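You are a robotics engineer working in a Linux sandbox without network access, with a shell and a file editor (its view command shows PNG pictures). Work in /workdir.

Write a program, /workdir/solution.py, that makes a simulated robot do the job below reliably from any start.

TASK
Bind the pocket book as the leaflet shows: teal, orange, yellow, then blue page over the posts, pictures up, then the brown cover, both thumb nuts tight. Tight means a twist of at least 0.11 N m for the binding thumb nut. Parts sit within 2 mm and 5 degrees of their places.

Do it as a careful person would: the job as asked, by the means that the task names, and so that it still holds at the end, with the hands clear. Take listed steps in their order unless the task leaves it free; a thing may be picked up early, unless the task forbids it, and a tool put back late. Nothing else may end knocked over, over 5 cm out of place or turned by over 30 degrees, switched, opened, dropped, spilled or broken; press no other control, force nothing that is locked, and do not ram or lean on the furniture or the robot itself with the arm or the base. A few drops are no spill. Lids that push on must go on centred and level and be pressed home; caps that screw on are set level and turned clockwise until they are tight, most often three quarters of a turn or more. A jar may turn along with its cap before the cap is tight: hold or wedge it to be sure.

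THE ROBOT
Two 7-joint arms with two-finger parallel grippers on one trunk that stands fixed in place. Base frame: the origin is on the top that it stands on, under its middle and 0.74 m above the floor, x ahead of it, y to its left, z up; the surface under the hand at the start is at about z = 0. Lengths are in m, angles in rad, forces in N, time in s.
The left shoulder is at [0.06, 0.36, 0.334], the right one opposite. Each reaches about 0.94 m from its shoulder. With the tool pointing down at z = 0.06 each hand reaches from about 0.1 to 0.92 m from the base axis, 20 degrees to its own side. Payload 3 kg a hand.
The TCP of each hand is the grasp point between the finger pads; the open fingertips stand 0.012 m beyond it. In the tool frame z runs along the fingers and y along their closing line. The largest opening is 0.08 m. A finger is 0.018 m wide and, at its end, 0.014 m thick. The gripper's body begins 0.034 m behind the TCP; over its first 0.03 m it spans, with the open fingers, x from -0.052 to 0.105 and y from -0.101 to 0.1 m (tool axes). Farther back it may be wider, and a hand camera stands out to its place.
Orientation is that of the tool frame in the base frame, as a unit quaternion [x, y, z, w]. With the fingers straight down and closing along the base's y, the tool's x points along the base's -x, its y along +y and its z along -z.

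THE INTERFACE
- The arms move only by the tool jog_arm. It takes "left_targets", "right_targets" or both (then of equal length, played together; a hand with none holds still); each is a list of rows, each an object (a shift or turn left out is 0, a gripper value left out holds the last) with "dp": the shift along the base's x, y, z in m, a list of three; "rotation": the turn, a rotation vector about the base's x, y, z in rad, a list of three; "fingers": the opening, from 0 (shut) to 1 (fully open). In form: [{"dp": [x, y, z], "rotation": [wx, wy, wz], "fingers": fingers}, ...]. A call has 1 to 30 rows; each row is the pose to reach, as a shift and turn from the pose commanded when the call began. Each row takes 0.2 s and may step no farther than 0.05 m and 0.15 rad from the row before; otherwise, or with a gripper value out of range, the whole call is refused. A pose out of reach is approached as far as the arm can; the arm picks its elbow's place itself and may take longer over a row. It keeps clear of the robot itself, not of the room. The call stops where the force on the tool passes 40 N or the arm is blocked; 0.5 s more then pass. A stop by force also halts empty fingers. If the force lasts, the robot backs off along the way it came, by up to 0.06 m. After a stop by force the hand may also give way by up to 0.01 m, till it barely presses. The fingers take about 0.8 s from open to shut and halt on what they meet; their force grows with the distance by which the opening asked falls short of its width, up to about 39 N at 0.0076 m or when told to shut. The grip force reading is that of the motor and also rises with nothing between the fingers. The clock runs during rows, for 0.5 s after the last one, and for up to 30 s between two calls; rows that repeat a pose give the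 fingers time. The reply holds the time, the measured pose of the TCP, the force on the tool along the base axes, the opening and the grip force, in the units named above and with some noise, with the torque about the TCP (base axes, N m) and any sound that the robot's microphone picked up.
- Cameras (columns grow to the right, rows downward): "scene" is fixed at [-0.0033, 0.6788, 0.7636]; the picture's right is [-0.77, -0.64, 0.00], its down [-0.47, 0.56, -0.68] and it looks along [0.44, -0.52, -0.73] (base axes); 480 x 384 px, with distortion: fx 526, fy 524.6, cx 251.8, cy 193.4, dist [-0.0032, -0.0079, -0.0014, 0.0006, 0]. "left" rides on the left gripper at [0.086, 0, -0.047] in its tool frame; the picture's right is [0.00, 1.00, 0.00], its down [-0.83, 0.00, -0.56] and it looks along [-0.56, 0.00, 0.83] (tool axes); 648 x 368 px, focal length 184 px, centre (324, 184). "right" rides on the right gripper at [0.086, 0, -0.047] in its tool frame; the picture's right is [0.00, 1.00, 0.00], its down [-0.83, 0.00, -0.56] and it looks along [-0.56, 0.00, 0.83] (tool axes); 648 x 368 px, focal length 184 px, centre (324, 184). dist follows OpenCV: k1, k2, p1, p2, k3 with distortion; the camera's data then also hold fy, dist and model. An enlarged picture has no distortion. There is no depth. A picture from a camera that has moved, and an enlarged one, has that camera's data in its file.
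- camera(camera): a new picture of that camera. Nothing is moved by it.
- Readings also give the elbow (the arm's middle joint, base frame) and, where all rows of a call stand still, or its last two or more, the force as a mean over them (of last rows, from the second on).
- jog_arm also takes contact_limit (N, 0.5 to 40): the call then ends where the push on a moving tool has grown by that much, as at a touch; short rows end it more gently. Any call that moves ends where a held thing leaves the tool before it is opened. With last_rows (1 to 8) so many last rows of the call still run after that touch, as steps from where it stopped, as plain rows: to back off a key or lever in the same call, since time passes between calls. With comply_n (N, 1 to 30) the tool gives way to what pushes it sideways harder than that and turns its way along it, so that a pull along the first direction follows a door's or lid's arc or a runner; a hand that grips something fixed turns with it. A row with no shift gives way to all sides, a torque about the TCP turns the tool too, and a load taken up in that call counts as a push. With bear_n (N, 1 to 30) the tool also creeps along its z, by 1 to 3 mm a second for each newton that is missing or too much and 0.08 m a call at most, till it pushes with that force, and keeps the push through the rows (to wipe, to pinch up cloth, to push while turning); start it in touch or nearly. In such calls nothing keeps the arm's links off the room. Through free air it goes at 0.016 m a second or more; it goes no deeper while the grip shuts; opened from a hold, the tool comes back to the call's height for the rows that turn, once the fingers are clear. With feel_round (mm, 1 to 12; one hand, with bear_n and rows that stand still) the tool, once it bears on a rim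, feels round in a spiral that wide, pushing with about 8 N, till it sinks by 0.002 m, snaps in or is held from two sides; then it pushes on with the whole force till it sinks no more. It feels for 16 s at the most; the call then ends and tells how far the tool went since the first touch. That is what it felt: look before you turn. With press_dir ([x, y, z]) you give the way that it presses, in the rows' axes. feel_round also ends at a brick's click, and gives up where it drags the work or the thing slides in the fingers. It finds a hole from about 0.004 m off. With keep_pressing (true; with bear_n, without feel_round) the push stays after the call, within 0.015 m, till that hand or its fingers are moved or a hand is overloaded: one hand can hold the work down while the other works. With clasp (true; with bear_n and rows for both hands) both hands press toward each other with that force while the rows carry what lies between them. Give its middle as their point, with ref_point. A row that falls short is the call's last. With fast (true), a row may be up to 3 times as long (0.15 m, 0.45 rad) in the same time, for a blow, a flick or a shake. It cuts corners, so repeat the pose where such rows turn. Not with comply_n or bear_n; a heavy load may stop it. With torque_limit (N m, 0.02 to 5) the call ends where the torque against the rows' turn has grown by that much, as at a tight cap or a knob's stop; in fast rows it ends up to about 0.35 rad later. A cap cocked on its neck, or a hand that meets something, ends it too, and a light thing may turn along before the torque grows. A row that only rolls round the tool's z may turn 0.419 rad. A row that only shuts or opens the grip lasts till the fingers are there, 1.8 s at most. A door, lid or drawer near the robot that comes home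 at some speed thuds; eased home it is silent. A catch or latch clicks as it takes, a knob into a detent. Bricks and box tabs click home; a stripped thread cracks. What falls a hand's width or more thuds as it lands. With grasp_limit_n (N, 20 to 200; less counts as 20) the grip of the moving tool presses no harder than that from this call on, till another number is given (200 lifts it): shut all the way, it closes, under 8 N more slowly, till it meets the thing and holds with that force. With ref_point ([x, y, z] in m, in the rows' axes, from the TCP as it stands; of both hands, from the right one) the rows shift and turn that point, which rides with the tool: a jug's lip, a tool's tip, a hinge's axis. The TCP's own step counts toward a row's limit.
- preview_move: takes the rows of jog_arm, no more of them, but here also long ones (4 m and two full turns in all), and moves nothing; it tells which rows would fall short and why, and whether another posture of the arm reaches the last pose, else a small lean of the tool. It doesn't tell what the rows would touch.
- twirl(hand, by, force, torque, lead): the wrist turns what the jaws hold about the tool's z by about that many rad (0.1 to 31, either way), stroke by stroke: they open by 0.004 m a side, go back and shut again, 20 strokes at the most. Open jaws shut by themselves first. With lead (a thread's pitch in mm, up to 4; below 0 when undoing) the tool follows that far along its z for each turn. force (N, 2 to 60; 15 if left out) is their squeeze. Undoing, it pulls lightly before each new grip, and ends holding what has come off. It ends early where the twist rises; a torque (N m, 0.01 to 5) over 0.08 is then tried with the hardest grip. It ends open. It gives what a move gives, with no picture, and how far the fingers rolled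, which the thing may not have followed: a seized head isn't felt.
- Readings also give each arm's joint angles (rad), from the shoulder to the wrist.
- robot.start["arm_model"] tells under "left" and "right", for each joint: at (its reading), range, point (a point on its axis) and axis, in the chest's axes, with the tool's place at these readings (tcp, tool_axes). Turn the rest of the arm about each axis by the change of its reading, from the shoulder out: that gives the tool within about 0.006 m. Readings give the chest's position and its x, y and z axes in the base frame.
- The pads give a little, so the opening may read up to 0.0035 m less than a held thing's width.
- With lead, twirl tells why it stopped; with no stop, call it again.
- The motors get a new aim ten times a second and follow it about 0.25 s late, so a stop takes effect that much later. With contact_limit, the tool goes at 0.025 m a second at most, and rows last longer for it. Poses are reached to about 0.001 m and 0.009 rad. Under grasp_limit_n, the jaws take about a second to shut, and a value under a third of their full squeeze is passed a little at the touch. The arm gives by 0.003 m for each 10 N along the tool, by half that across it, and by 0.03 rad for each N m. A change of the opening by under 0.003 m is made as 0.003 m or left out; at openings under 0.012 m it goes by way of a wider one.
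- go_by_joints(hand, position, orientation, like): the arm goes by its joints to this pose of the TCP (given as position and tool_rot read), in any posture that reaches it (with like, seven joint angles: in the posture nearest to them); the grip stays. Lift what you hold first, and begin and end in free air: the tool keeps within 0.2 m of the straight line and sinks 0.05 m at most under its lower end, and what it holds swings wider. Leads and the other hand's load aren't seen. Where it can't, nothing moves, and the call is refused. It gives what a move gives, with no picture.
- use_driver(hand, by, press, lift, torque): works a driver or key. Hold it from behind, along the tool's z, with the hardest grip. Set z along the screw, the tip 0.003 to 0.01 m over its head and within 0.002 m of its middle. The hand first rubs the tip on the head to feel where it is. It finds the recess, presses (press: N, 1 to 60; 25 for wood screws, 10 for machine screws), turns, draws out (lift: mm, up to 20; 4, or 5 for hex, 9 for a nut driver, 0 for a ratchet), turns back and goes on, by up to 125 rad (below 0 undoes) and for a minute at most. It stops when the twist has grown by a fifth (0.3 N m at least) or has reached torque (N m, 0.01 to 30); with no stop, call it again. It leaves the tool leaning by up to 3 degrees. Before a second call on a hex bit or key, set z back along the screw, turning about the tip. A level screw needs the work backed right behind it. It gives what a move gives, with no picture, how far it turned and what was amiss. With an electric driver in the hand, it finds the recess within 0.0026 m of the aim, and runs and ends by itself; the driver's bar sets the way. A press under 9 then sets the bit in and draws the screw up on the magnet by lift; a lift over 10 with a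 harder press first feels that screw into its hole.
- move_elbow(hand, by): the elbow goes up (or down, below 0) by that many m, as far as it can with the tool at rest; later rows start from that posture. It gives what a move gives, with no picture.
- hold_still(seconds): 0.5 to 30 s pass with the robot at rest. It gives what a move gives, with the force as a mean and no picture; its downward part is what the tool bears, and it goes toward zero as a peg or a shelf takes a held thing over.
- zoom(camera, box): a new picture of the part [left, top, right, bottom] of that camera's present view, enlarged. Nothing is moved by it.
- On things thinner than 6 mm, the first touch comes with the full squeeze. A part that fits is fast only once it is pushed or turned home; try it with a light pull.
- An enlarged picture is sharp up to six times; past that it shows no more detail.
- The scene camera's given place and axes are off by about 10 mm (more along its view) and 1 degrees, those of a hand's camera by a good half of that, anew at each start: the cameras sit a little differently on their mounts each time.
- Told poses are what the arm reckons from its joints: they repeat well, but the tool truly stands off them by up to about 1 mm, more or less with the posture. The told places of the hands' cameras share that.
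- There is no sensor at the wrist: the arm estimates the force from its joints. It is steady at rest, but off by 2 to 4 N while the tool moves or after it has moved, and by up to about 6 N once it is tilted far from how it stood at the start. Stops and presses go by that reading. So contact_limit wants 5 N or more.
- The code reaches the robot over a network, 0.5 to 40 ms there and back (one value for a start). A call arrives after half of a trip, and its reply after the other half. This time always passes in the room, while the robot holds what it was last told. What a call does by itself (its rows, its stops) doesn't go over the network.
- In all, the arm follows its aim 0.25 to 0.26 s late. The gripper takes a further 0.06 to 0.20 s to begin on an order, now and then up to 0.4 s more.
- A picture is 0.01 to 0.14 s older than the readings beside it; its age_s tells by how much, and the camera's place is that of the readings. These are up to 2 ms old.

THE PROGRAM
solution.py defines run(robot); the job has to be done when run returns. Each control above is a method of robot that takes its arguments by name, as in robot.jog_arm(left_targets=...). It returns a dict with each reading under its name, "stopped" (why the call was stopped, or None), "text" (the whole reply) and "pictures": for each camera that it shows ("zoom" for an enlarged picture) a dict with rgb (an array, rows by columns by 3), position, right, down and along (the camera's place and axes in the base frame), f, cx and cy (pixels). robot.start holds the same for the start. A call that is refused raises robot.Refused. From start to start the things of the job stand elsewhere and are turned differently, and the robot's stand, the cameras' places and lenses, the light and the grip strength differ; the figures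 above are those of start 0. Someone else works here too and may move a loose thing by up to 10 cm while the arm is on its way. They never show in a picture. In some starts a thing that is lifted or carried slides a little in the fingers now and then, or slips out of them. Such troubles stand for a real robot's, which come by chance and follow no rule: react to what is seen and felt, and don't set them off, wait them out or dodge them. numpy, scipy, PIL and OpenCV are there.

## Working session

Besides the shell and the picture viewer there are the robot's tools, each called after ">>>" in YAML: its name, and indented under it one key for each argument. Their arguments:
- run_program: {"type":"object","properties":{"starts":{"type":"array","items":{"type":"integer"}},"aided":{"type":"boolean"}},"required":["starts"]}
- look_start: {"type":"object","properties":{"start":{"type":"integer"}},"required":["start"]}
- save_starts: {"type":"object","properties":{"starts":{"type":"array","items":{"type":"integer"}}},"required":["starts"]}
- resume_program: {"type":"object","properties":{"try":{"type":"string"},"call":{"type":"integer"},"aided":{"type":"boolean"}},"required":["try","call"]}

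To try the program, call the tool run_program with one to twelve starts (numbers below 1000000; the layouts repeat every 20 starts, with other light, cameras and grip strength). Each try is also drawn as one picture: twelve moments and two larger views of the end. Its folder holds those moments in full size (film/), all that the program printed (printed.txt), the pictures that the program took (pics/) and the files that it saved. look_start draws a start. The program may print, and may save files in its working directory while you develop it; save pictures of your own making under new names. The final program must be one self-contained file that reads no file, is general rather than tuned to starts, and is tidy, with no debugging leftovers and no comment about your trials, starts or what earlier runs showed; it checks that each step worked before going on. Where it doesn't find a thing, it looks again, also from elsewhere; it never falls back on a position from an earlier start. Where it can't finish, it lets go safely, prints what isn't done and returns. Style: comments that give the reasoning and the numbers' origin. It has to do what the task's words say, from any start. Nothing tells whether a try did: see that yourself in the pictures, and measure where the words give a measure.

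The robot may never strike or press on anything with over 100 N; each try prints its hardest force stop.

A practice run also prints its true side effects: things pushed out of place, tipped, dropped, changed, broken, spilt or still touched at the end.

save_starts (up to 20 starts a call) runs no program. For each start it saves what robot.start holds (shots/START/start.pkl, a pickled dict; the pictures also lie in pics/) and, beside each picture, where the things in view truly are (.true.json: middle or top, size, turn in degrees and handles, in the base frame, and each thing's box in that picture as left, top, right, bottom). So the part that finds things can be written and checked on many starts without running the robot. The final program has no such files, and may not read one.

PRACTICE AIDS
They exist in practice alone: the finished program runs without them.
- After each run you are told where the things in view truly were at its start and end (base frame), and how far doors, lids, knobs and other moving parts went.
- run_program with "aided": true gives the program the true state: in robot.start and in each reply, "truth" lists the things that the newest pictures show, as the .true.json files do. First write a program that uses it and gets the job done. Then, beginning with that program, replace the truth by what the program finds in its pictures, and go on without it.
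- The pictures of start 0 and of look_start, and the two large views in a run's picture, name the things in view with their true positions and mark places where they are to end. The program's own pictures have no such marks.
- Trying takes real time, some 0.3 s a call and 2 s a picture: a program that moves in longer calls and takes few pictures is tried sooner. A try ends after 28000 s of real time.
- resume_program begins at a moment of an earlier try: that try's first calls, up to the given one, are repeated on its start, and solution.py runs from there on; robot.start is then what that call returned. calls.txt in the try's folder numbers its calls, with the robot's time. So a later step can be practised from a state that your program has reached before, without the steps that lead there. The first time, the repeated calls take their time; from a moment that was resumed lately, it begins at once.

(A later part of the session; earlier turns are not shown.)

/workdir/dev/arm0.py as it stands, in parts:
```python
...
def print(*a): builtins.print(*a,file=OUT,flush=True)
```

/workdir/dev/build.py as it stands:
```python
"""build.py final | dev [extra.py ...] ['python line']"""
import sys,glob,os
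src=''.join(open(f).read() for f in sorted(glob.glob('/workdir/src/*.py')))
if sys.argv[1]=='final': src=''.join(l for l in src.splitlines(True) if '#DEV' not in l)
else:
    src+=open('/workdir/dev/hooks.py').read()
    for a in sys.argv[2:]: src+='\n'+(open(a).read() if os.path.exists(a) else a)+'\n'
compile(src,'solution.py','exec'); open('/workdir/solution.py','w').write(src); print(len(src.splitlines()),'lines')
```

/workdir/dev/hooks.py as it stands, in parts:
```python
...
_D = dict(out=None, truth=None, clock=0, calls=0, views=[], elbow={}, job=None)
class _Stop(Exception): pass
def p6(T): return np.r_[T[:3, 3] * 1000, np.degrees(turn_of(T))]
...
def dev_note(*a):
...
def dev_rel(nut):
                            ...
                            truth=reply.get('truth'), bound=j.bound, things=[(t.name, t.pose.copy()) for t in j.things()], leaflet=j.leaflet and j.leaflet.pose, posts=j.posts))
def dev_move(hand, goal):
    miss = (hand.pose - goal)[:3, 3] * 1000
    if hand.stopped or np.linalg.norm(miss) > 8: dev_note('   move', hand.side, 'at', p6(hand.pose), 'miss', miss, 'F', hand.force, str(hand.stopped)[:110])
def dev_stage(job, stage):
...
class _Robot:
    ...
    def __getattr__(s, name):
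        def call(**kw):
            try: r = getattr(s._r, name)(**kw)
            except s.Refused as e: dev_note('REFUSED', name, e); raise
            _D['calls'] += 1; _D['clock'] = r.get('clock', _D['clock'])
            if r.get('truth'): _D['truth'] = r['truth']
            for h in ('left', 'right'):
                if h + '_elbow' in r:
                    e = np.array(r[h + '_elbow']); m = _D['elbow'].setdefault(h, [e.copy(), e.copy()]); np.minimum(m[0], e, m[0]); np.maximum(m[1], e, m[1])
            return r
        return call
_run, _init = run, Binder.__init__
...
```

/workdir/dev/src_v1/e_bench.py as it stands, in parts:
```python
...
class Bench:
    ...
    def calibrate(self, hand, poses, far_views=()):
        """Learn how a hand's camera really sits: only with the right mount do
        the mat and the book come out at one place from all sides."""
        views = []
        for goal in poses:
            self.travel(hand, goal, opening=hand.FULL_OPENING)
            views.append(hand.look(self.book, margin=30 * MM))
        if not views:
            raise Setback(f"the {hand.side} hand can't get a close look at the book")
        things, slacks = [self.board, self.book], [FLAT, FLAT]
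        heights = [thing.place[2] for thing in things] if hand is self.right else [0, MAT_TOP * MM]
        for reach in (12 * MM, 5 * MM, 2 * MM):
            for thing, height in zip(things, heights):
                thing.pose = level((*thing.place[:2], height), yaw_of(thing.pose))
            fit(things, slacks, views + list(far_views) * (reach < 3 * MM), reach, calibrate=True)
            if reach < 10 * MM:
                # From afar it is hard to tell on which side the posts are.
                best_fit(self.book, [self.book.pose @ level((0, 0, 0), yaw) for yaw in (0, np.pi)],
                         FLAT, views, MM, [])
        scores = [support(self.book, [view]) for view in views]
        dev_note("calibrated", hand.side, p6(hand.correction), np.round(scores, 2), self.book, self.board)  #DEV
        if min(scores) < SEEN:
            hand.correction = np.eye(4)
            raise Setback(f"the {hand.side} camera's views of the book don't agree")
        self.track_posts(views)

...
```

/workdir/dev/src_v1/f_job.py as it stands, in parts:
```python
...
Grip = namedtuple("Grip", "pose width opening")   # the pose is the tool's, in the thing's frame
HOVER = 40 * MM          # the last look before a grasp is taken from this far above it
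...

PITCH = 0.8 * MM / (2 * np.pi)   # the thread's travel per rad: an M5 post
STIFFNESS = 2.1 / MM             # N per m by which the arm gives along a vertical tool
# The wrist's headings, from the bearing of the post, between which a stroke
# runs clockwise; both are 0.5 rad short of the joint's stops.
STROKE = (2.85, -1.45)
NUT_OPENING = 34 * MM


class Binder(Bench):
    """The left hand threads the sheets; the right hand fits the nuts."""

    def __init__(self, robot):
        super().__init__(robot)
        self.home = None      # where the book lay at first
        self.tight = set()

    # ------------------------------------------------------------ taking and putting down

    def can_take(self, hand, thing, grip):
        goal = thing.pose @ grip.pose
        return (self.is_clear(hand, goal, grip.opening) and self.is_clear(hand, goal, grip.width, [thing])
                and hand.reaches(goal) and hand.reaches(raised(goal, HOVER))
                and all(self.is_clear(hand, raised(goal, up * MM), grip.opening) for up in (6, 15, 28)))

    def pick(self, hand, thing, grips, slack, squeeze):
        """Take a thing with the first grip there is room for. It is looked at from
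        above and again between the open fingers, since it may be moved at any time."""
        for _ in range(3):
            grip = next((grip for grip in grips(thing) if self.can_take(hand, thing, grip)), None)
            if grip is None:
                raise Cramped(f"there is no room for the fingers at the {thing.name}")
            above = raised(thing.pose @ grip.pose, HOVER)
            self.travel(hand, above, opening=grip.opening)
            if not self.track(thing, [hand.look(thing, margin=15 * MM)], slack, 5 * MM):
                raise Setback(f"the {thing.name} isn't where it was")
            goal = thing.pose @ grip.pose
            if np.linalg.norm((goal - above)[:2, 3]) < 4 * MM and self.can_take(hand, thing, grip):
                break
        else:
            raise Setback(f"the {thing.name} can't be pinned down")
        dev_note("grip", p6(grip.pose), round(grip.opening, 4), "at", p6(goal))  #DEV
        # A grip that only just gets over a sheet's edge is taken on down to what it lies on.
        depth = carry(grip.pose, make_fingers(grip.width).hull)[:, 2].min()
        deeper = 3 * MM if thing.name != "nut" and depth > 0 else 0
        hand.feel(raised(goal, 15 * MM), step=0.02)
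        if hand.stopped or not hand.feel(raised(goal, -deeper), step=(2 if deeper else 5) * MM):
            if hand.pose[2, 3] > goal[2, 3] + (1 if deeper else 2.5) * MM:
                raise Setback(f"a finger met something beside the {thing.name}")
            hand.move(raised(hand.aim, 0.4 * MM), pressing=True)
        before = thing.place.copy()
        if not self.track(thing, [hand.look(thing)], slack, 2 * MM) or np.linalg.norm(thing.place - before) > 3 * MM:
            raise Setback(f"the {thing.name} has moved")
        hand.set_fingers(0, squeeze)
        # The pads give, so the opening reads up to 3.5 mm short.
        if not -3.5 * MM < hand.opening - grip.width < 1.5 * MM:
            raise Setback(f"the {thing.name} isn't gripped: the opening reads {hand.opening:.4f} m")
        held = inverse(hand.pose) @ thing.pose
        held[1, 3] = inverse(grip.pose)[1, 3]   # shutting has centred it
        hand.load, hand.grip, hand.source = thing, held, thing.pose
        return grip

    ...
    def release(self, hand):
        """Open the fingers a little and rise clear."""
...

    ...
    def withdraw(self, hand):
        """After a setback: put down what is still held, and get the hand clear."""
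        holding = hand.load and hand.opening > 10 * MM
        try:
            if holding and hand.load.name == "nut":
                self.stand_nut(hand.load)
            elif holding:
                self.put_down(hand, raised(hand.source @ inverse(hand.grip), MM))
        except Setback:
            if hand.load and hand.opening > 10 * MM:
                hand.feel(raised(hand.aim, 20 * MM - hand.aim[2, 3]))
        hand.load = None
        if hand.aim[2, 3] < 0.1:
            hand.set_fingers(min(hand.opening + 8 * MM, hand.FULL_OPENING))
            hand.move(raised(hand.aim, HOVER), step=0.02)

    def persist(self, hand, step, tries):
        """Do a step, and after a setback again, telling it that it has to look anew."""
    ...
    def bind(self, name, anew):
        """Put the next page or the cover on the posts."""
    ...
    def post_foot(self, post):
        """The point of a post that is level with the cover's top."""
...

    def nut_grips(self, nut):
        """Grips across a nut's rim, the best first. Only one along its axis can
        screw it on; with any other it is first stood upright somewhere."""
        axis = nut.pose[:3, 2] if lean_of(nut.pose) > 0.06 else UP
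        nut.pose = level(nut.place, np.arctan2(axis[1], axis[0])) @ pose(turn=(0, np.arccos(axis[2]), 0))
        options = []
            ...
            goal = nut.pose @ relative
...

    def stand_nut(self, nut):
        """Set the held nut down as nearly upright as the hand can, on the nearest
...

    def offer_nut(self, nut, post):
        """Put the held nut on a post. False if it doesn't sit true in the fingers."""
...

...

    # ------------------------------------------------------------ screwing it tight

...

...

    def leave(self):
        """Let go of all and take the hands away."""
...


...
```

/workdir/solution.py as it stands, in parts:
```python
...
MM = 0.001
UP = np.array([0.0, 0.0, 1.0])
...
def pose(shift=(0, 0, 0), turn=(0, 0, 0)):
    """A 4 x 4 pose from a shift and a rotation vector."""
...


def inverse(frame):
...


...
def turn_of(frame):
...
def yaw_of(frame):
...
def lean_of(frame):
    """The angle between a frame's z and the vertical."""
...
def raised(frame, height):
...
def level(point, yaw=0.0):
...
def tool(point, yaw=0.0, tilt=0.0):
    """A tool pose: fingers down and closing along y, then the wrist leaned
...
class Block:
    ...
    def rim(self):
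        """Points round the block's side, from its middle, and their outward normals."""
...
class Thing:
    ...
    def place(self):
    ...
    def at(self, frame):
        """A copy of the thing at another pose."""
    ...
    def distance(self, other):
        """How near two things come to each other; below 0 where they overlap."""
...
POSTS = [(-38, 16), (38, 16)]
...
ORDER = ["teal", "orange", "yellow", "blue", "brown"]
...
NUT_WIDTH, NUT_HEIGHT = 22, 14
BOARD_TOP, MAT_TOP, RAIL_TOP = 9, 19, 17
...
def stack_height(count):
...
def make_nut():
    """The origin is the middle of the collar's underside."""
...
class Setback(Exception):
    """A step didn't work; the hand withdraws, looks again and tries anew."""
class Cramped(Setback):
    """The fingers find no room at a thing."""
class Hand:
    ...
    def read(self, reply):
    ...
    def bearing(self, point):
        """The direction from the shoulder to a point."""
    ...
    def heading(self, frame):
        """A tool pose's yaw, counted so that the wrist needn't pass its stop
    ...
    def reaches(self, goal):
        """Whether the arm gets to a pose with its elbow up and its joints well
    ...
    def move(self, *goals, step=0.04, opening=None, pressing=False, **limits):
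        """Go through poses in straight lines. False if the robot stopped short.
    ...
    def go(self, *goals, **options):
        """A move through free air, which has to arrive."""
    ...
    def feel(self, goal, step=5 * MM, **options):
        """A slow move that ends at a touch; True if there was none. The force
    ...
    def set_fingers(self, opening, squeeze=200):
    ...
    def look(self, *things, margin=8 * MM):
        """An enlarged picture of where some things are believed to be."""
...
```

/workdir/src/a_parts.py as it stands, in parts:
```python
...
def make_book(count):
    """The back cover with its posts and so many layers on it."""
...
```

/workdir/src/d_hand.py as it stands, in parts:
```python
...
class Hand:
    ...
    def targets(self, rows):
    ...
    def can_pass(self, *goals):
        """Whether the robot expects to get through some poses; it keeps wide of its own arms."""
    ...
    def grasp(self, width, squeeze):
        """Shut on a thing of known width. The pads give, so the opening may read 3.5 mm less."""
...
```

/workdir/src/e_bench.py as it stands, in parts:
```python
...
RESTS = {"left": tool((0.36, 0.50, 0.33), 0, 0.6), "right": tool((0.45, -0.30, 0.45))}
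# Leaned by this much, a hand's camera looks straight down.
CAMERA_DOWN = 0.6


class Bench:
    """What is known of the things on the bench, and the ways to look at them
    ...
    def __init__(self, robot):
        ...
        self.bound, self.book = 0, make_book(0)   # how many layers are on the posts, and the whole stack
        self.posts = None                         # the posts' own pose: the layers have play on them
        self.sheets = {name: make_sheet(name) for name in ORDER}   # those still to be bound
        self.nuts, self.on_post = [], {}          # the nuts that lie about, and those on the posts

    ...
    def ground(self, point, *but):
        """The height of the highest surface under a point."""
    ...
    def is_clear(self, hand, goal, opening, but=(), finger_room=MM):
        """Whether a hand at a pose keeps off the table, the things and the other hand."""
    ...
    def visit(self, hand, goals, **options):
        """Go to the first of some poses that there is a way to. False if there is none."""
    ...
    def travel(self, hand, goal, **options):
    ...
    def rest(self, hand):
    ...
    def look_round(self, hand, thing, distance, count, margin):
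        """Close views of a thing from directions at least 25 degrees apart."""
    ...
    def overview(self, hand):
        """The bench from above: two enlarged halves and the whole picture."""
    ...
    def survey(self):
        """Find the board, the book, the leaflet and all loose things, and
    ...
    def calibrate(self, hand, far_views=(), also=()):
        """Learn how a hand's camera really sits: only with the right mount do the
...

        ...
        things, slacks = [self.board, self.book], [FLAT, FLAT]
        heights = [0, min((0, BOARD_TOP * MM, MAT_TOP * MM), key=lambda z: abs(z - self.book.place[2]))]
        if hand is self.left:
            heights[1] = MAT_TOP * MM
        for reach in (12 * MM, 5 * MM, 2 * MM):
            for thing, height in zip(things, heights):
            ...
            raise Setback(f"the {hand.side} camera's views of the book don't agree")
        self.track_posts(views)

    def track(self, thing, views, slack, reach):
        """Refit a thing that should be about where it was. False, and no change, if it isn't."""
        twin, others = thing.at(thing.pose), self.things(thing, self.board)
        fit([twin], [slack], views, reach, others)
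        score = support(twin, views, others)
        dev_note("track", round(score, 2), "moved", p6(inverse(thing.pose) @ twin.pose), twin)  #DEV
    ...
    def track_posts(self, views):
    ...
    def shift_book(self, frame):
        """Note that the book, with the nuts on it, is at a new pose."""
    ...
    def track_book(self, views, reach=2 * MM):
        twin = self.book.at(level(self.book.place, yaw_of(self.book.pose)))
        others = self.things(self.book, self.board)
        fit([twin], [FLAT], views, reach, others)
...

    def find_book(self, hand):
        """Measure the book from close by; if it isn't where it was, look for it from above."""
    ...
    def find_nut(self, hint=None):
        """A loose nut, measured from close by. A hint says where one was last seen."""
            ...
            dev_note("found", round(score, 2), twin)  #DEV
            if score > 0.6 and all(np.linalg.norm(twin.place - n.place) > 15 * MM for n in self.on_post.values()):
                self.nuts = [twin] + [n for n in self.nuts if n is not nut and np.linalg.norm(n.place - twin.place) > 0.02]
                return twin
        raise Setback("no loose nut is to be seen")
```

```bash
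cd /workdir; python3 - <<'E'
def sub(path, old, new):
    s=open(path).read(); assert s.count(old)==1, (path, s.count(old), old[:60]); open(path,'w').write(s.replace(old,new))
B='src/e_bench.py'
sub(B,'''        heights = [0, min((0, BOARD_TOP * MM, MAT_TOP * MM), key=lambda z: abs(z - self.book.place[2]))]
        if hand is self.left:
            heights[1] = MAT_TOP * MM
''','''        heights = [thing.place[2] for thing in things] if hand is self.right else [0, MAT_TOP * MM]
''')
sub(B,'''        self.track_posts(views)

    def track(self''','''        self.track_posts(views)
        # The book's place is the middle of the mat. The two arms measure a little differently.
        self.home = level((*self.board.place[:2], self.book.place[2]), yaw_of(self.board.pose))
        if abs(self.home[2, 3] - MAT_TOP * MM) > 3 * MM:
            self.home[2, 3] = MAT_TOP * MM

    def track(self''')
sub(B,'''        self.posts = None                         # the posts' own pose: the layers have play on them
''','''        self.posts = None                         # the posts' own pose: the layers have play on them
        self.home = None                          # the book's place on the mat
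''')
sub(B,'''        twin = self.book.at(level(self.book.place, yaw_of(self.book.pose)))
        others''','''        """One view hardly tells a thing's height, so a book on the mat starts from the mat's."""
        twin = self.book.at(level(self.book.place, yaw_of(self.book.pose)))
        if abs(twin.place[2] - self.home[2, 3]) < 3 * MM:
            twin.place[2] = self.home[2, 3]
        others''')
sub(B,'''            if score > 0.6 and all(np.linalg.norm(twin.place - n.place) > 15 * MM for n in self.on_post.values()):
''','''            if score > 0.6 and all(np.linalg.norm(twin.place - n.place) > 15 * MM for n in self.on_post.values()):
                floor = self.ground(twin.place, *self.nuts)
                if lean_of(twin.pose) < UPRIGHT and abs(twin.place[2] - floor) < 2.5 * MM:
                    twin.pose = level((*twin.place[:2], floor))
''')
sub(B,'''CAMERA_DOWN = 0.6
''','''CAMERA_DOWN = 0.6
# A nut that seems to lean by less stands upright: it can rest no nearer to upright than 0.3 rad.
UPRIGHT = 0.15
''')

J='src/f_job.py'
sub(J,'''PITCH = 0.8 * MM / (2 * np.pi)   # the thread's travel per rad: an M5 post
STIFFNESS = 2.1 / MM             # N per m by which the arm gives along a vertical tool
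# The wrist's headings, from the bearing of the post, between which a stroke
# runs clockwise; both are 0.5 rad short of the joint's stops.
STROKE = (2.85, -1.45)
NUT_OPENING = 34 * MM
''','''PITCH = 0.8 * MM / (2 * np.pi)   # the thread's travel per rad: an M5 post
# The wrist's headings, from the bearing of the post, between which a long stroke
# runs clockwise; both are 0.5 rad short of the joint's stops.
STROKE = (2.85, -1.45)
# Beside the other hand there is room for a sixth of a turn: two of the twelve facets of a nut's rim.
SHORT_STROKE = np.pi / 3
NUT_OPENING = 34 * MM
# Two pads on the facets of a 22 mm rim bear about 0.009 N m for each newton of
# squeeze before they slip: some 0.17 N m with the light grip, 0.3 with the firm one.
LIGHT, FIRM = 20, 36

# The right hand moves the book by its middle, between the nuts, with one pad on two tabs.
BOOK_GRIPS = [Grip(tool((0, -4 * MM, 15 * MM), yaw), 60 * MM, 78 * MM) for yaw in (0, np.pi)]
# While one nut is tightened the left hand holds the book's other end, leaning
# well away: on the blue tab at one end, above the teal tab at the other.
BOOK_HOLDS = [Grip(tool((55 * MM, -4 * MM, 16.5 * MM), 0, 0.9), 60 * MM, 80 * MM),
              Grip(tool((-57 * MM, 0, 23 * MM), np.pi, 0.9), 52 * MM, 80 * MM)]
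''')
sub(J,'''    """The left hand threads the sheets; the right hand fits the nuts."""
''','''    """The left hand threads the sheets and holds the book; the right hand fits the nuts."""
''')
sub(J,'''        self.home = None      # where the book lay at first
        self.tight = set()
''','''        self.failed = []     # tool poses at which a grasp has gone wrong
        self.tight = set()   # the posts whose nuts are tight
''')
s=open(J).read()
a=s.index('    def can_take('); b=s.index('        # A grip that only just gets')
s=s[:a]+'''    def can_take(self, hand, thing, grip):
        goal = thing.pose @ grip.pose
        if any(np.linalg.norm((goal - other)[:3, 3]) < 6 * MM and np.linalg.norm(turn_of(inverse(other) @ goal)) < 0.4
               for other in self.failed):
            return False
        return (self.is_clear(hand, goal, grip.opening) and self.is_clear(hand, goal, grip.width, [thing])
                and hand.reaches(goal) and hand.reaches(raised(goal, HOVER))
                and all(self.is_clear(hand, raised(goal, up * MM), grip.opening) for up in (6, 15, 28)))

    def pick(self, hand, thing, grips, slack, squeeze):
        """Take a thing with the first grip there is room for. It is looked at from
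        above and again between the open fingers, since it may be moved at any time."""
        for _ in range(8):
            grip = next((grip for grip in grips(thing) if self.can_take(hand, thing, grip)), None)
            if grip is None and self.failed:
                self.failed = []
                continue
            if grip is None:
                raise Cramped(f"there is no room for the fingers at the {thing.name}")
            goal = thing.pose @ grip.pose
            if not (self.visit(hand, [raised(goal, HOVER)], opening=grip.opening) and hand.can_pass(goal)):
                self.failed.append(goal)
                continue
            if not self.track(thing, [hand.look(thing, margin=15 * MM)], slack, 5 * MM):
                raise Setback(f"the {thing.name} isn't where it was")
            planned, goal = goal, thing.pose @ grip.pose
            if np.linalg.norm((goal - planned)[:2, 3]) < 4 * MM and self.can_take(hand, thing, grip):
                break
        else:
            raise Setback(f"the {thing.name} can't be pinned down")
        dev_note("grip", p6(grip.pose), round(grip.opening, 4), "at", p6(goal))  #DEV
        self.failed.append(goal)   # till it has worked
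'''+s[b:]
open(J,'w').write(s)
sub(J,'''        hand.set_fingers(0, squeeze)
        # The pads give, so the opening reads up to 3.5 mm short.
        if not -3.5 * MM < hand.opening - grip.width < 1.5 * MM:
            raise Setback(f"the {thing.name} isn't gripped: the opening reads {hand.opening:.4f} m")
''','''        hand.grasp(grip.width, squeeze)
        self.failed = []
''')
sub(J,'''        if hand.aim[2, 3] < 0.1:
            hand.set_fingers(min(hand.opening + 8 * MM, hand.FULL_OPENING))
            hand.move''','''        if hand.shut:
            hand.set_fingers(min(hand.opening + 8 * MM, hand.FULL_OPENING))
        if hand.aim[2, 3] < 0.09:
            hand.move''')
sub(J,"if lean_of(nut.pose) > 0.06 else UP","if lean_of(nut.pose) > UPRIGHT else UP")
s=open(J).read()
a=s.index('    # ------------------------------------------------------------ screwing it tight'); b=s.index('    def leave(self')
s=s[:a]+'''    def meet_nut(self, post, heading, views=()):
        """Bring the open fingers round a nut on its post and measure it, with the
        help of earlier views. Gives how far it stands off the cover."""
        hand, nut = self.right, self.on_post[post]

        def around():
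            # The fingertips go 8 mm down the rim, which leaves them room over the cover's gears.
            return tool(nut.place + (NUT_HEIGHT + 4.3) * MM * UP, heading)

        if hand.shut:
            hand.set_fingers(NUT_OPENING)
        if np.linalg.norm((around() - hand.aim)[:3, 3]) > 8 * MM:
            self.travel(hand, raised(around(), 12 * MM), opening=NUT_OPENING)
            if not hand.feel(around()):
                raise Setback("a finger met something beside the nut")
        else:
            hand.go(around())
        views = [hand.look(self.book, nut), *views]
        if not (self.track_book(views[:1], 3 * MM)
                and self.track(nut, views, np.array([0.5 * MM, 0.5 * MM, 2 * MM, 0.03, 0.03, 0.01]), 2 * MM)):
            raise Setback("the nut isn't to be seen on its post")
        if np.linalg.norm((around() - hand.pose)[:3, 3]) > MM:
            hand.go(around())
        self.last_view = views[0]
        return nut.place[2] - self.book.place[2] - stack_height(self.bound) * MM

    def run_down(self, post):
        """Spin a nut down in long strokes. The book lies loose and would spin along
        with a seated nut, so this ends 1.2 mm short: the gap is measured to 0.5 mm."""
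        hand, nut = self.right, self.on_post[post]
        first, last = hand.bearing(nut.place) + np.array(STROKE)
        views = []
        for _ in range(12):
            gap = self.meet_nut(post, first, views)
            dev_note("gap", round(gap * 1000, 2), dev_rel(nut))  #DEV
            if gap < 1.5 * MM:
                return hand.go(raised(hand.aim, HOVER))
            hand.grasp(NUT_WIDTH * MM, FIRM)
            turn, start = min(first - last, (gap - 1.2 * MM) / PITCH), tool(hand.aim[:3, 3], first)
            end = raised(start @ level((0, 0, 0), turn), -turn * PITCH)
            # Aiming 2.5 mm deeper pushes with 5 N, which starts the thread and keeps the book still.
            # Under that the hand also gives way by a sixth as much, away from its shoulder.
            push = pose(-2.5 * MM * (UP + level((0, 0, 0), hand.bearing(nut.place))[:3, 0] / 6))
            if not hand.move(push @ start, push @ end, pressing=True):
                raise Setback(f"the stroke was stopped: {hand.stopped}")
            hand.move(end, opening=NUT_OPENING, pressing=True)
            hand.set_fingers(NUT_OPENING)
            nut.pose = raised(nut.pose, -turn * PITCH)
            views = [hand.look(self.book, nut, margin=15 * MM)]
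            if not self.track_book(views, 3 * MM):
                raise Setback("the book has turned along with the nut")
        raise Setback("the nut doesn't run down")

    def check_post(self, post):
        """See whether there is a nut on a post; one may have been left or have dropped there."""
        self.on_post.pop(post, None)
        nut = make_nut().at(level(self.post_foot(post) + 2.5 * MM * UP))
        views = self.look_round(self.right, nut, 0.14, 2, 10 * MM)
        if (self.track(nut, views, np.array([MM, MM, 3 * MM, 0.1, 0.1, 0.01]), 3 * MM)
                and np.linalg.norm((nut.place - self.post_foot(post))[:2]) < 2 * MM):
            self.on_post[post] = nut

    def fit_nut(self, post, anew):
        """Fetch a nut, put it on a post and run it most of the way down."""
        hand, nut = self.right, None
        if anew:
            self.find_book(hand)
            self.check_post(post)
        # A long stroke walks the book by a millimetre or two; it has to stay on its mat.
        self.slide_book(self.home, 25 * MM)
        for _ in range(6):
            if post in self.on_post:
                return self.run_down(post)
            nut = self.find_nut(nut)
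            grip = self.pick(hand, nut, self.nut_grips, np.array([3 * MM, 3 * MM, 0.3 * MM, 0.03, 0.03, 0.01]), FIRM)
            if not (grip.pose[2, 2] < -0.999 and self.offer_nut(nut, post)):
                hand.go(raised(hand.aim, 20 * MM))
                self.stand_nut(nut)
        raise Setback("the nut doesn't get onto its post")

    # ------------------------------------------------------------ tightening

    def slide_book(self, goal, tolerance):
        """Move the book on its mat till no part of it is farther than a tolerance from a pose."""
        hand = self.right
        for _ in range(4):
            miss = np.linalg.norm((self.book.points - self.book.at(goal).points)[:, :2], axis=1).max()
            dev_note("book miss", round(miss * 1000, 1))  #DEV
            if miss < tolerance:
                return
            grips = [grip for grip in BOOK_GRIPS if all(hand.reaches(end @ grip.pose) for end in (self.book.pose, goal))]
            if not grips:
                raise Setback("the right hand can't reach the book's middle")
            grip = min(grips, key=lambda grip: abs(hand.heading(self.book.pose @ grip.pose) - hand.heading(hand.aim)))
            self.travel(hand, raised(self.book.pose @ grip.pose, HOVER), opening=grip.opening)
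            if not self.track_book([hand.look(self.book, margin=15 * MM)], 4 * MM):
                raise Setback("the book isn't where it was")
            if not hand.feel(self.book.pose @ grip.pose):
                raise Setback("a finger met something beside the book")
            hand.grasp(grip.width, LIGHT)
            # It is eased off the mat a little, or lifted over the mat's edge if it has got off it.
            height = goal[2, 3] + (0.5 * MM if abs(goal[2, 3] - self.book.place[2]) < 3 * MM else 6 * MM)
            hand.go(*[raised(end, height - end[2, 3]) @ grip.pose for end in (self.book.pose, goal)], step=0.01)
            hand.move(goal @ grip.pose, pressing=True)
            self.shift_book(goal)
            self.release(hand)
            if not self.track_book([hand.look(self.book, margin=15 * MM)], 4 * MM):
                raise Setback("the book hasn't come along")
        raise Setback("the book doesn't stay where it is put")

    def hold_way(self, post, book):
        """The left hand's poses on its way in to hold the book at a pose: from the
        side, since the right hand is in front of it and the leaflet behind."""
        axes = book @ level((0, 0, 0), np.pi * post)
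        return [axes @ pose(shift) @ inverse(axes) @ book @ BOOK_HOLDS[post].pose
                for shift in [(0.02, 0.2, 0.15), (0.02, 0.1, 0.1), (0.02, 0, 0.06), (0, 0, 0)]]

    def work_pose(self, post):
        """How the book is to lie for tightening a nut: with that nut toward the robot,
        and turned so that the left wrist, which leans the other way, misses the leaflet."""
        def room(book):
            palm = self.left.palm.at(book @ BOOK_HOLDS[post].pose)
            return min(palm.distance(self.leaflet), 10 * MM) if self.leaflet else 0

        poses = [level(self.home[:3, 3] - (back * MM, 0, 0), yaw + np.pi * post)
                 for back, yaw in product((10, 20), (0.4, 0.5, 0.3, 0.6, 0.7, 0.2))]
        for book in sorted(poses, key=room, reverse=True):
            if (all(self.left.reaches(goal) for goal in self.hold_way(post, book))
                    and any(self.right.reaches(book @ grip.pose) for grip in BOOK_GRIPS)):
                dev_note("work pose", p6(book), "room", round(room(book) * 1000))  #DEV
                return book
        raise Setback("there is no way to hold the book with both hands")

    def short_stroke(self, squeeze, steps=1):
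        """Take the nut between the fingers, turn it clockwise and go back with them
        open. Gives the openings that were read while they were shut."""
        hand, start = self.right, self.right.aim
        hand.grasp(NUT_WIDTH * MM, squeeze)
        widths = [hand.opening]
        for step in range(1, steps + 1):
            if not hand.move(start @ level((0, 0, 0), SHORT_STROKE * step / steps), pressing=True):
                raise Setback(f"the stroke was stopped: {hand.stopped}")
            widths.append(hand.opening)
        hand.set_fingers(NUT_OPENING)
        dev_stroke(self, squeeze, widths)  #DEV
        if not hand.move(raised(start, -SHORT_STROKE * PITCH), pressing=True):
            raise Setback(f"the hand was stopped on its way back: {hand.stopped}")
        return widths

    def turn_tight(self, gap, firm_strokes):
        """The arm's torque reading is too coarse for 0.11 N m, so the light grip serves
        as a torque limiter. When its pads slip they ride over the corners between the
        rim's facets, which opens them by 0.5 mm. Firm strokes then add a margin."""
        narrowest, rise = np.inf, 0
        # The pads slip some 0.3 mm of thread after the nut has seated.
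        for stroke in range(int((gap + 1.3 * MM) / (SHORT_STROKE * PITCH))):
            seated = gap < stroke * SHORT_STROKE * PITCH
            # Readings 7 and 8 to a stroke fall on ever other parts of the facets.
            for width in self.short_stroke(LIGHT, 7 + stroke % 2 if seated else 1):
                narrowest = min(narrowest, width)
                rise = max(rise, (width - narrowest) * seated)
            if rise > 0.35 * MM:
                break
        # The opening reads in steps of 0.23 mm, so a slip may also show as one step only.
        if rise < 0.15 * MM:
            raise Setback("the nut doesn't get tight")
        for _ in range(firm_strokes):
            self.short_stroke(FIRM, 4)

    def tighten(self, post, anew):
        """Hold the book with the left hand and turn a nut tight with the right."""
        right, left = self.right, self.left
        self.rest(left)
        if anew:
            self.find_book(right)
        self.slide_book(self.work_pose(post), 5 * MM)
        # The strokes run to both sides of where the hands' bodies lie parallel.
        middle = np.arctan2(*((self.book.pose @ BOOK_HOLDS[post].pose)[:3, 3] - self.post_foot(post))[1::-1])
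        self.meet_nut(post, middle)
        way = self.hold_way(post, self.book.pose)
        self.travel(left, way[0], opening=BOOK_HOLDS[post].opening)
        if not left.can_pass(*way[1:]):
            raise Setback("the left hand can't get to the book")
        try:
            left.go(*way[1:3])
            if not left.feel(way[3]):
                raise Setback("the left hand met something on its way to the book")
            left.grasp(BOOK_HOLDS[post].width, FIRM)
            dev_note("holding", round(left.opening * 1000, 1), left.force, left.elbow)  #DEV
            self.meet_nut(post, middle - SHORT_STROKE / 2)
            gap = self.meet_nut(post, middle + SHORT_STROKE / 2, [self.last_view])
            dev_note("gap", round(gap * 1000, 2), dev_rel(self.on_post[post]))  #DEV
            right.aim = tool(right.aim[:3, 3], middle + SHORT_STROKE / 2) if False else right.aim
            # A nut that is only being checked again needs no more than one firm stroke.
            self.turn_tight(*((-MM / 10, 1) if post in self.tight else (gap, 2)))
            nut = self.on_post[post]
            nut.place[2] = self.post_foot(post)[2]
            gap = self.meet_nut(post, middle)
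            dev_note("gap at end", round(gap * 1000, 2), dev_rel(nut))  #DEV
            if gap > 0.8 * MM:
                raise Setback("the nut has stuck before it is down on the cover")
            self.tight.add(post)
        finally:
            if right.shut:
                right.set_fingers(NUT_OPENING)
            left.set_fingers(BOOK_HOLDS[post].opening)
            left.go(*[goal for goal in way[2::-1] if goal[2, 3] > left.aim[2, 3] - 5 * MM] or way[:1])
            self.rest(left)
        right.go(raised(right.aim, HOVER))

    def put_book_back(self, anew):
        self.rest(self.left)
        if anew:
            self.find_book(self.right)
        self.slide_book(self.home, 1.5 * MM)

    # ------------------------------------------------------------ all of it

    def ready_right(self):
        """Calibrate the right camera, also from both ends of the long strokes."""
        hand, point = self.right, self.book.place + (0, 0, 0.095)
        self.overview(hand)
        self.calibrate(hand, also=[tool(point, hand.bearing(point) + yaw) for yaw in STROKE])

    def work(self):
        # The hands start close over the leaflet's top.
        for hand in (self.left, self.right):
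            hand.go(raised(hand.aim, 0.06))
        self.rest(self.right)
        self.persist(self.left, lambda anew: self.survey(), 3)
        dev_stage(self, "pages")  #DEV
        for name in ORDER[self.bound:]:
            self.persist(self.left, lambda anew: self.bind(name, anew), 7)
        self.rest(self.left)
        dev_stage(self, "nuts")  #DEV
        self.persist(self.right, lambda anew: self.ready_right(), 3)
        for post in range(len(POSTS)):
            self.persist(self.right, lambda anew: self.fit_nut(post, anew), 7)
        dev_stage(self, "tighten")  #DEV
        # The second nut squeezes the pages further and so eases the first, which is therefore done again.
        for post in (0, 1, 0):
            self.persist(self.right, lambda anew: self.tighten(post, anew), 4)
        self.persist(self.right, self.put_book_back, 3)

'''+s[b:]
open(J,'w').write(s)
sub(J,'''            right.aim = tool(right.aim[:3, 3], middle + SHORT_STROKE / 2) if False else right.aim
''','')

K='dev/hooks.py'
sub(K,'def dev_move(hand, goal):','''def dev_stroke(job, squeeze, widths):
    r = ''
    if _D['truth'] and DEV_REL:
        job.right.robot.zoom(camera='right', box=[270, 150, 378, 211]); n = min(job.on_post.values(), key=lambda n: np.linalg.norm(n.place - job.right.pose[:3, 3])); r = dev_rel(n)
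    dev_note('   stroke', squeeze, ' '.join('%.1f' % (w * 1000) for w in widths), r)
DEV_REL = True
def dev_move(hand, goal, reply):
    if 'out of reach' in reply['text']: dev_note('   OOR', [l for l in reply['text'].splitlines() if 'out of reach' in l][0][:200])''')
sub(K,"if hand.stopped or np.linalg.norm(miss) > 8:","if hand.stopped or np.linalg.norm(miss) > 4:")
sub(K,"""            if r.get('truth'): _D['truth'] = r['truth']
""","""            if r.get('truth'): _D['truth'] = r['truth']
            for k in r:
                if k not in _D.setdefault('keys', set()): _D['keys'].add(k); _D['calls'] > 1 and dev_note('   newkey', k, str(r[k])[:100])
                elif 'sound' in k or 'heard' in k: dev_note('   SOUND', str(r[k])[:100])
            if name == 'preview_move' and 'fall short' in r['text']: dev_note('   preview', r['text'][:170])
""")
E
python3 - <<'E'
s=open('/workdir/src/f_job.py').read()
i=s.index('def offer_nut'); print(s[i:i+200])
E
cd /workdir; python3 dev/build.py dev; python3 -m pyflakes solution.py 2>/dev/null | head; sed -n 90,100p runs/025_start9/calls.txt
```

```text
def offer_nut(self, nut, post):
        """Put the held nut on a post. False if it doesn't sit true in the fingers."""
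        hand = self.right
        slack = np.array([0.7 * MM, 0.7 * MM, 0.7 * MM,
1752 lines
90 112.3 s jog_arm
91 113.8 s jog_arm
92 113.9 s zoom
93 114.9 s jog_arm
94 116.1 s jog_arm
95 116.1 s zoom
96 119.7 s jog_arm
97 121.6 s jog_arm
98 121.7 s zoom
99 121.7 s zoom
100 121.7 s zoom
```

```bash
cd /workdir; python3 - <<'E'
def sub(path, old, new):
    s=open(path).read(); assert s.count(old)==1, (path, s.count(old), old[:60]); open(path,'w').write(s.replace(old,new))
J='src/f_job.py'
sub(J,'''        self.last_view = views[0]
''','')
sub(J,'''            self.meet_nut(post, middle - SHORT_STROKE / 2)
            gap = self.meet_nut(post, middle + SHORT_STROKE / 2, [self.last_view])
            dev_note("gap", round(gap * 1000, 2), dev_rel(self.on_post[post]))  #DEV
''','''            right.go(tool(right.aim[:3, 3], middle - SHORT_STROKE / 2))
            gap = self.meet_nut(post, middle + SHORT_STROKE / 2, [right.look(self.book, nut)])
            dev_note("gap", round(gap * 1000, 2), dev_rel(nut))  #DEV
''')
sub(J,'''            nut = self.on_post[post]
            nut.place[2] =''','''            nut.place[2] =''')
sub(J,"        right, left = self.right, self.left\n","        right, left, nut = self.right, self.left, self.on_post[post]\n")
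sub(J,"if gap > 0.8 * MM:","if gap > MM:")
sub(J,'''        for post in (0, 1, 0):
            self.persist(self.right, lambda anew: self.tighten(post, anew), 4)
        self.persist(self.right, self.put_book_back, 3)
''','''        try:
            for post in (0, 1, 0):
                self.persist(self.right, lambda anew: self.tighten(post, anew), 4)
        finally:
            self.persist(self.right, self.put_book_back, 3)
''')
E
cat > dev/x_nuts.py <<'E'
# resume after the pages
def _work(self):
    R=self.right
    if R.pose[2,3]<0.1:
        R.set_fingers(0.034); R.move(raised(R.pose,0.0),pressing=True); R.aim=R.pose.copy(); R.go(raised(R.aim,0.06))
    self.rest(R)
    self.bound, self.book, self.sheets = 5, make_book(5), {}
    self.persist(self.left, lambda anew: self.survey(), 3)
    self.rest(self.left)
    dev_stage(self, "nuts")
    self.persist(self.right, lambda anew: self.ready_right(), 3)
    for post in DEV_POSTS: self.check_post(post)
    self.nuts=[n for n in self.nuts if self.book.gap(n.place)>0.02]
    for post in range(len(POSTS)):
        self.persist(self.right, lambda anew: self.fit_nut(post, anew), 2)
    dev_stage(self, "tighten")
    for post in (0, 1, 0):
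        self.persist(self.right, lambda anew: self.tighten(post, anew), 1)
    self.persist(self.right, self.put_book_back, 2)
Binder.work = _work
DEV_POSTS=[0]
E
python3 dev/build.py dev dev/x_nuts.py
```

```text
1775 lines
```

>>> resume_program:
  try: "025_start9"
  call: 192
  aided: true

```text
start 9: the program ran to its end; ended at 399 s after 118 calls; force stops 0; side effects: none; picture: runs/036_start9/film.png
truly, at the start (base frame, m): back cover with posts middle [0.32, 0.125, 0.033], turned -90.0 degrees; teal tabbed page middle [0.32, 0.307, 0.019], turned -90.0 degrees; orange tabbed page middle [0.32, -0.065, 0.019], turned -90.0 degrees; yellow tabbed page middle [0.32, 0.391, 0.019], turned -90.0 degrees; blue tabbed page middle [0.32, 0.019, 0.019], turned -90.0 degrees; brown front cover middle [0.32, 0.227, 0.019], turned -90.0 degrees; binding thumb nut middle [0.204, 0.047, 0.007], turned 68.0 degrees; binding thumb nut middle [0.379, -0.17, 0.016], turned 178.0 degrees; binding leaflet middle [0.618, 0.116, 0.133], turned -88.0 degrees; binding project board middle [0.32, 0.125, 0.01], turned -90.0 degrees
truly, at the end (base frame, m): back cover with posts middle [0.305, 0.128, 0.033], turned -90.0 degrees; teal tabbed page middle [0.305, 0.124, 0.024], turned -90.0 degrees; orange tabbed page middle [0.305, 0.124, 0.027], turned -90.0 degrees; yellow tabbed page middle [0.305, 0.124, 0.03], turned -90.0 degrees; blue tabbed page middle [0.305, 0.124, 0.033], turned -90.0 degrees; brown front cover middle [0.305, 0.128, 0.037], turned -90.0 degrees; binding thumb nut middle [0.164, 0.047, 0.007], turned 58.0 degrees; binding thumb nut middle [0.267, 0.144, 0.046], turned 66.0 degrees; binding project board middle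 [0.32, 0.125, 0.01], turned -90.0 degrees
Setback: there is no clear way for the right hand
Setback: there is no clear way for the right hand
Stopped: 2 tries failed. Not on the posts: nothing. Nuts not tight: 2.
The right hand couldn't be taken to its rest: the right hand was stopped: stopped in row 12 (right hand): the arm was blocked (forearm on something outside); the commanded pose is now the measured one
```

```bash
cd /workdir; cut -c1-250 runs/036_start9/dbg.txt
```

```text
  3 282.2    swivel right -0.047 [ 0.17 -0.21  0.6 ]
  4 282.2    newkey every row is in reach 
  5 286.0    swivel right -0.003 [-0.02 -0.38  0.65]
  5 286.0    swivel left 0.012 [0.05 0.37 0.66]
  7 289.0    newkey left joints allow a turn about the tool's z of [4.014, -1.571]
  8 289.0    newkey 1.72 times; it has an f, cx and cy of its own 
 10 289.0    newkey 1.00 times; it has an f, cx and cy of its own 
 10 289.0 spot board [0.99, 0.9]
 10 289.0 spot book [1.07, 0.82]
 10 289.0    swivel left 0.012 [0.18 0.31 0.64]
 13 297.3    newkey 1.92 times; it has an f, cx and cy of its own 
 16 299.1    newkey 2.52 times; it has an f, cx and cy of its own 
 19 301.7    newkey 1.65 times; it has an f, cx and cy of its own 
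 22 303.5    newkey 1.67 times; it has an f, cx and cy of its own 
 22 303.5 calibrated left [ 1.31 -2.29 -4.35  0.31 -0.53 -0.65] [0.76 0.81 0.79 0.77] book@[305.3 127.3  18.2  -1.1  -0.1   0.3] err[ 0.3 -0.4 -1.1] yaw 0.3 tilt 1/0 board@[320.1 125.    0.1  -0.1   0.1   0.4] err[ 0.1  0.  -0.4] yaw 0.4 tilt 0/0
 22 303.5 posts [ 0.32 -0.25 -0.01  1.09  0.12  0.01] [305.63 127.07  18.2    0.     0.     0.32]
 22 303.5 nuts [(1.68, [0.206, 0.047, 0.0]), (0.55, [0.581, 0.229, 0.0]), (0.54, [0.644, 0.199, 0.0]), (0.5, [0.543, 0.237, 0.0])]
 22 303.5    swivel left 0.028 [0.23 0.3  0.61]
 24 319.0    swivel left 0.009 [0.05 0.36 0.66]
 24 319.0 STAGE nuts leaflet@[528.7  67.8   0.    1.  -60.    1.8] cpu 18
 24 319.0    swivel right -0.003 [-0.02 -0.38  0.65]
 29 321.1    swivel right -0.001 [ 0.14 -0.32  0.65]
 32 323.8    newkey 1.66 times; it has an f, cx and cy of its own 
 35 325.7    newkey 1.86 times; it has an f, cx and cy of its own 
 38 327.5    newkey 2.57 times; it has an f, cx and cy of its own 
 39 327.5    newkey right hand would fall short row 7, 8, 9, 10 (row 7: the arm would meet the other arm; short by 0.003 m and 0.07 rad; no clear po
 39 327.5    preview right hand would fall short: row 7, 8, 9, 10 (row 7: the arm would meet the other arm; short by 0.003 m and 0.07 rad; no clear posture reaches the last pose from here; it
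 40 327.5    preview right hand would fall short: row 8, 9, 10, 11, 12, 13, 14, 15 (row 8: the arm would meet the other arm; short by 0.0 m and 0.157 rad; no clear posture reaches the last po
 41 327.5    preview right hand would fall short: row 7, 8, 9, 10, 11, 12, 13, 14, 15, 16, 17, 18, 19 (row 7: the arm would meet the other arm; short by 0.0 m and 0.157 rad; no clear posture 
 42 327.5    preview right hand would fall short: row 18, 19, 20, 21, 22, 23, 24 (row 18: the arm would meet the other arm; short by 0.019 m and 0.0 rad; no clear posture reaches the last pos
 43 327.5    preview right hand would fall short: row 15, 16, 17, 18, 19 (row 15: the arm would meet the other arm; short by 0.007 m and 0.0 rad; no clear posture reaches the last pose from h
 43 327.5    no way to right [259.95 154.57  95.63 154.7  -41.45  56.47]
 46 330.1    newkey 1.61 times; it has an f, cx and cy of its own 
 49 333.1    newkey 1.82 times; it has an f, cx and cy of its own 
 50 333.1    preview right hand would fall short: row 9, 10, 11, 12 (row 9: joint 7 at its end (1 is at the shoulder); short by 0.0 m and 1.152 rad; another posture of the arm reaches the las
 51 333.1    preview right hand would fall short: row 12, 13, 14, 15, 16, 17, 18 (row 12: joint 7 at its end (1 is at the shoulder); short by 0.0 m and 1.065 rad; another posture of the arm r
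 52 333.1    preview right hand would fall short: row 13, 14, 15, 16, 17, 18, 19, 20 (row 13: joint 2, 7 at its end (1 is at the shoulder); short by 0.002 m and 0.942 rad; another posture of 
 53 333.1    preview right hand would fall short: row 16, 17, 18, 19, 20, 21, 22, 23, 24, 25, 26 (row 16: joint 2, 7 at its end (1 is at the shoulder); short by 0.001 m and 1.03 rad; another 
 54 333.1    preview right hand would fall short: row 13, 14, 15, 16, 17, 18, 19, 20 (row 13: joint 7 at its end (1 is at the shoulder); short by 0.0 m and 1.274 rad; another posture of the a
 54 333.1    no way to right [305.31 127.32 113.2   30.93 177.32  -0.  ]
 54 333.1 calibrated right [ 7.95 -3.54 -5.01  0.32  0.35 -0.05] [0.72 0.74 0.76 0.67 0.63] book@[303.8 127.5  17.6  -0.5   0.3   0.1] err[-1.2 -0.4 -1.7] yaw 0.1 tilt 1/0 board@[318.3 125.   -0.7   0.1   0.1   0.1] err[-1.7 -0.  -1.2] yaw 0.1 tilt 0
 54 333.1 posts [ 0.21 -0.21  0.08  0.5  -0.33  0.02] [303.98 127.31  17.72   0.     0.     0.07]
 57 347.9    newkey 6.00 times; it has an f, cx and cy of its own 
 60 350.4 track 0.81 moved [ 0.11  0.85 -2.28  2.19 -1.02 -0.  ] nut@[266.1 144.1  37.9   2.2  -1.   -0. ] err[-1.1 -0.2 -1.1] tilt 2/0
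 60 350.4 book miss 14.8
 64 354.4    newkey 1.90 times; it has an f, cx and cy of its own 
 64 354.4 book 0.81 moved [-0.26 -0.02 -0.18  0.44 -0.22 -0.2 ] book@[303.5 127.5  17.5  -0.1   0.1  -0.1] err[-1.5 -0.5 -1.8] yaw -0.1 tilt 0/0
 64 354.4 track 0.79 moved [-0.54 -0.77 -0.45 -1.16  0.27  0.  ] nut@[265.2 143.3  37.2   1.5  -1.   -0.2] err[-1.9 -0.9 -1.8] tilt 2/0
 65 355.9 gap -0.22 rel 156 nz 46 book 0
 66 356.8 book miss 15.2
 66 356.8    swivel right -0.134 [ 0.26 -0.24  0.56]
 67 358.1    newkey right hand out of reach, approached as far as the arm can row 1
 67 358.1    raised -0.06 [ 0.19 -0.2   0.59] [ 0.24 -0.04 -0.67  0.11 -0.15  0.1 ]
 68 358.1    preview right hand would fall short: row 13, 14, 15, 16 (row 13: joint 2, 7 at its end (1 is at the shoulder); short by 0.005 m and 1.571 rad; another posture of the arm reaches 
 69 358.1    preview right hand would fall short: row 16, 17, 18, 19, 20, 21, 22 (row 16: joint 2, 7 at its end (1 is at the shoulder); short by 0.001 m and 1.414 rad; another posture of the 
 70 358.1    preview right hand would fall short: row 16, 17, 18, 19, 20, 21, 22 (row 16: joint 1, 2, 7 at its end (1 is at the shoulder); short by 0.001 m and 1.274 rad; another posture of t
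 71 358.1    preview right hand would fall short: row 18, 19, 20, 21, 22, 23, 24 (row 18: joint 2, 7 at its end (1 is at the shoulder); short by 0.002 m and 1.222 rad; another posture of the 
 72 358.1    preview right hand would fall short: row 17, 18, 19, 20, 21, 22 (row 17: joint 2, 7 at its end (1 is at the shoulder); short by 0.002 m and 1.658 rad; another posture of the arm 
 72 358.1    no way to right [ 411.02    8.56  317.29   -0.   -145.62   -0.  ]
 72 358.1 SETBACK there is no clear way for the right hand
 75 359.6    newkey 2.40 times; it has an f, cx and cy of its own 
 78 362.1    newkey 2.11 times; it has an f, cx and cy of its own 
 78 362.1 book 0.8 moved [ 0.21  0.17  0.85  0.23 -0.32  0.49] book@[303.7 127.7  18.3   0.2  -0.2   0.3] err[-1.3 -0.4 -1. ] yaw 0.3 tilt 0/0
 78 362.1 posts [ 0.26 -0.11  0.02 -0.17  0.21 -0.13] [303.98 127.55  18.32   0.     0.     0.21]
 81 363.9    newkey 5.93 times; it has an f, cx and cy of its own 
 84 366.0 track 0.2 moved [-0.98  2.39 -1.7   3.16  3.63  0.01] nut@[340.9 146.1  39.1   3.2   3.6   0. ] err[74.4  1.7  0.1] tilt 5/0
 84 366.0 book miss 15.0
 84 366.0    swivel right 0.0 [ 0.12 -0.13  0.55]
 89 370.9 nuts [(0.75, [0.2, 0.051, 0.0]), (0.54, [0.546, 0.233, 0.0]), (0.5, [0.541, 0.028, 0.0]), (0.43, [0.543, 0.265, 0.0])]
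 89 370.9    swivel right -0.008 [ 0.13 -0.35  0.65]
 92 375.8    newkey 3.87 times; it has an f, cx and cy of its own 
 95 379.4    newkey 3.91 times; it has an f, cx and cy of its own 
 95 379.4 found 0.8 nut@[203.2  46.7  -0.8  -1.1  -0.9  -0. ] err[-0.9 -0.2 -0.8] tilt 1/0
 99 382.9    newkey 4.97 times; it has an f, cx and cy of its own 
 99 382.9 track 0.8 moved [-0.29  0.33 -0.84  0.25  1.09  0.  ] nut@[203.   47.   -0.8   0.3   1.1   0. ] err[-0.9 -0.  -0.8] tilt 1/0
 99 382.9 grip [ -0.   0.  18.   0. 180.   0.] 0.038 at [ 203.31   46.93   17.16    0.   -178.91   -0.39]
102 386.5    newkey 5.26 times; it has an f, cx and cy of its own 
102 386.5 track 0.83 moved [ 0.92 -0.42 -0.62 -0.21  0.27 -0.  ] nut@[203.9  46.6  -1.5   0.    1.4   0. ] err[ 0.  -0.4 -1.5] tilt 1/0
103 387.5    swivel right 0.034 [ 0.1  -0.16  0.59]
104 387.5    preview right hand would fall short: row 14, 15, 16, 17 (row 14: the arm would meet the robot's body; short by 0.003 m and 1.326 rad; another posture of the arm reaches the last 
105 387.5    preview right hand would fall short: row 15, 16, 17, 18, 19, 20, 21, 22 (row 15: the arm would meet the robot's body; short by 0.0 m and 1.169 rad; another posture of the arm rea
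106 387.5    preview right hand would fall short: row 15, 16, 17, 18, 19, 20, 21, 22, 23 (row 15: the arm would meet the robot's body; short by 0.0 m and 1.361 rad; another posture of the arm
107 387.5    preview right hand would fall short: row 19, 20, 21, 22, 23, 24, 25, 26, 27, 28 (row 19: the arm would meet the robot's body; short by 0.0 m and 1.222 rad; another posture of the
108 387.5    preview right hand would fall short: row 18, 19, 20, 21, 22, 23, 24 (row 18: the arm would meet the robot's body; short by 0.0 m and 1.047 rad; another posture of the arm reaches
108 387.5    no way to right [342.62 144.36  78.88 166.85  67.52  -0.  ]
108 387.5 SETBACK there is no clear way for the right hand
108 387.5 stand [163.87  46.59   1.22  -0.18   0.02 -10.49] -0.01
114 395.1    swivel right 0.02 [ 0.07 -0.24  0.64]
116 399.0    newkey the right forearm leant on something, up to 102 N 
116 399.0    newkey hardest press of base, trunk or arm so far 100 N
116 399.0    newkey stops so far 1
116 399.0    newkey stopped in row 12 (right hand) the arm was blocked (forearm on something outside); the commanded pose is now the measured one
116 399.0    move right at [ 347.8  -176.5   324.8     5.39  179.69   -0.18] miss [-102.2  123.5 -125.2] F [-1.7 -0.8 -1.1] stopped in row 12 (right hand): the arm was blocked (forearm on something outside); the commanded pose is now 
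116 399.0 END elbows {'left': [array([0.05, 0.24, 0.61]), array([0.23, 0.37, 0.66])], 'right': [array([-0.02, -0.54,  0.45]), array([ 0.27, -0.12,  0.65])]} cpu 36
```

```bash
cd /workdir; tail -8 runs/036_start9/calls.txt; cat > dev/x9.py <<'E'
def _work(self):
    R=self.right; rb=R.robot
    last=dict(rb.start); _read=R.read
    def read(r): last.update(r); _read(r)
    R.read=read
    def st(tag): dev_note(tag,np.round(R.pose[:3,3],3),'h %.2f'%R.heading(R.pose),'q',np.array(last['right_joint angles']),'elbow',R.elbow)
    def crawl(tag,goal):
        rows=R.way(R.aim,goal,0.04); st(tag)
        for row in rows:
            read(rb.jog_arm(right_targets=R.targets([row]))); R.aim=row; st('  ')
            if R.elbow[1]<-0.46: return False
        return True
    A=R.aim.copy()
    crawl('to rest',RESTS['right'])
    r=rb.move_elbow(hand='right',by=0.3); read(r); st('elbow'); dev_note(r['text'][:300])
    raise _Stop()
Binder.work=_work
E
python3 dev/build.py dev dev/x9.py
```

```text
303 387.8 s preview_move
304 390.4 s jog_arm
305 391.9 s jog_arm
306 392.8 s jog_arm
307 393.8 s jog_arm
308 395.1 s jog_arm
309 395.1 s preview_move
310 399.0 s jog_arm
1771 lines
```

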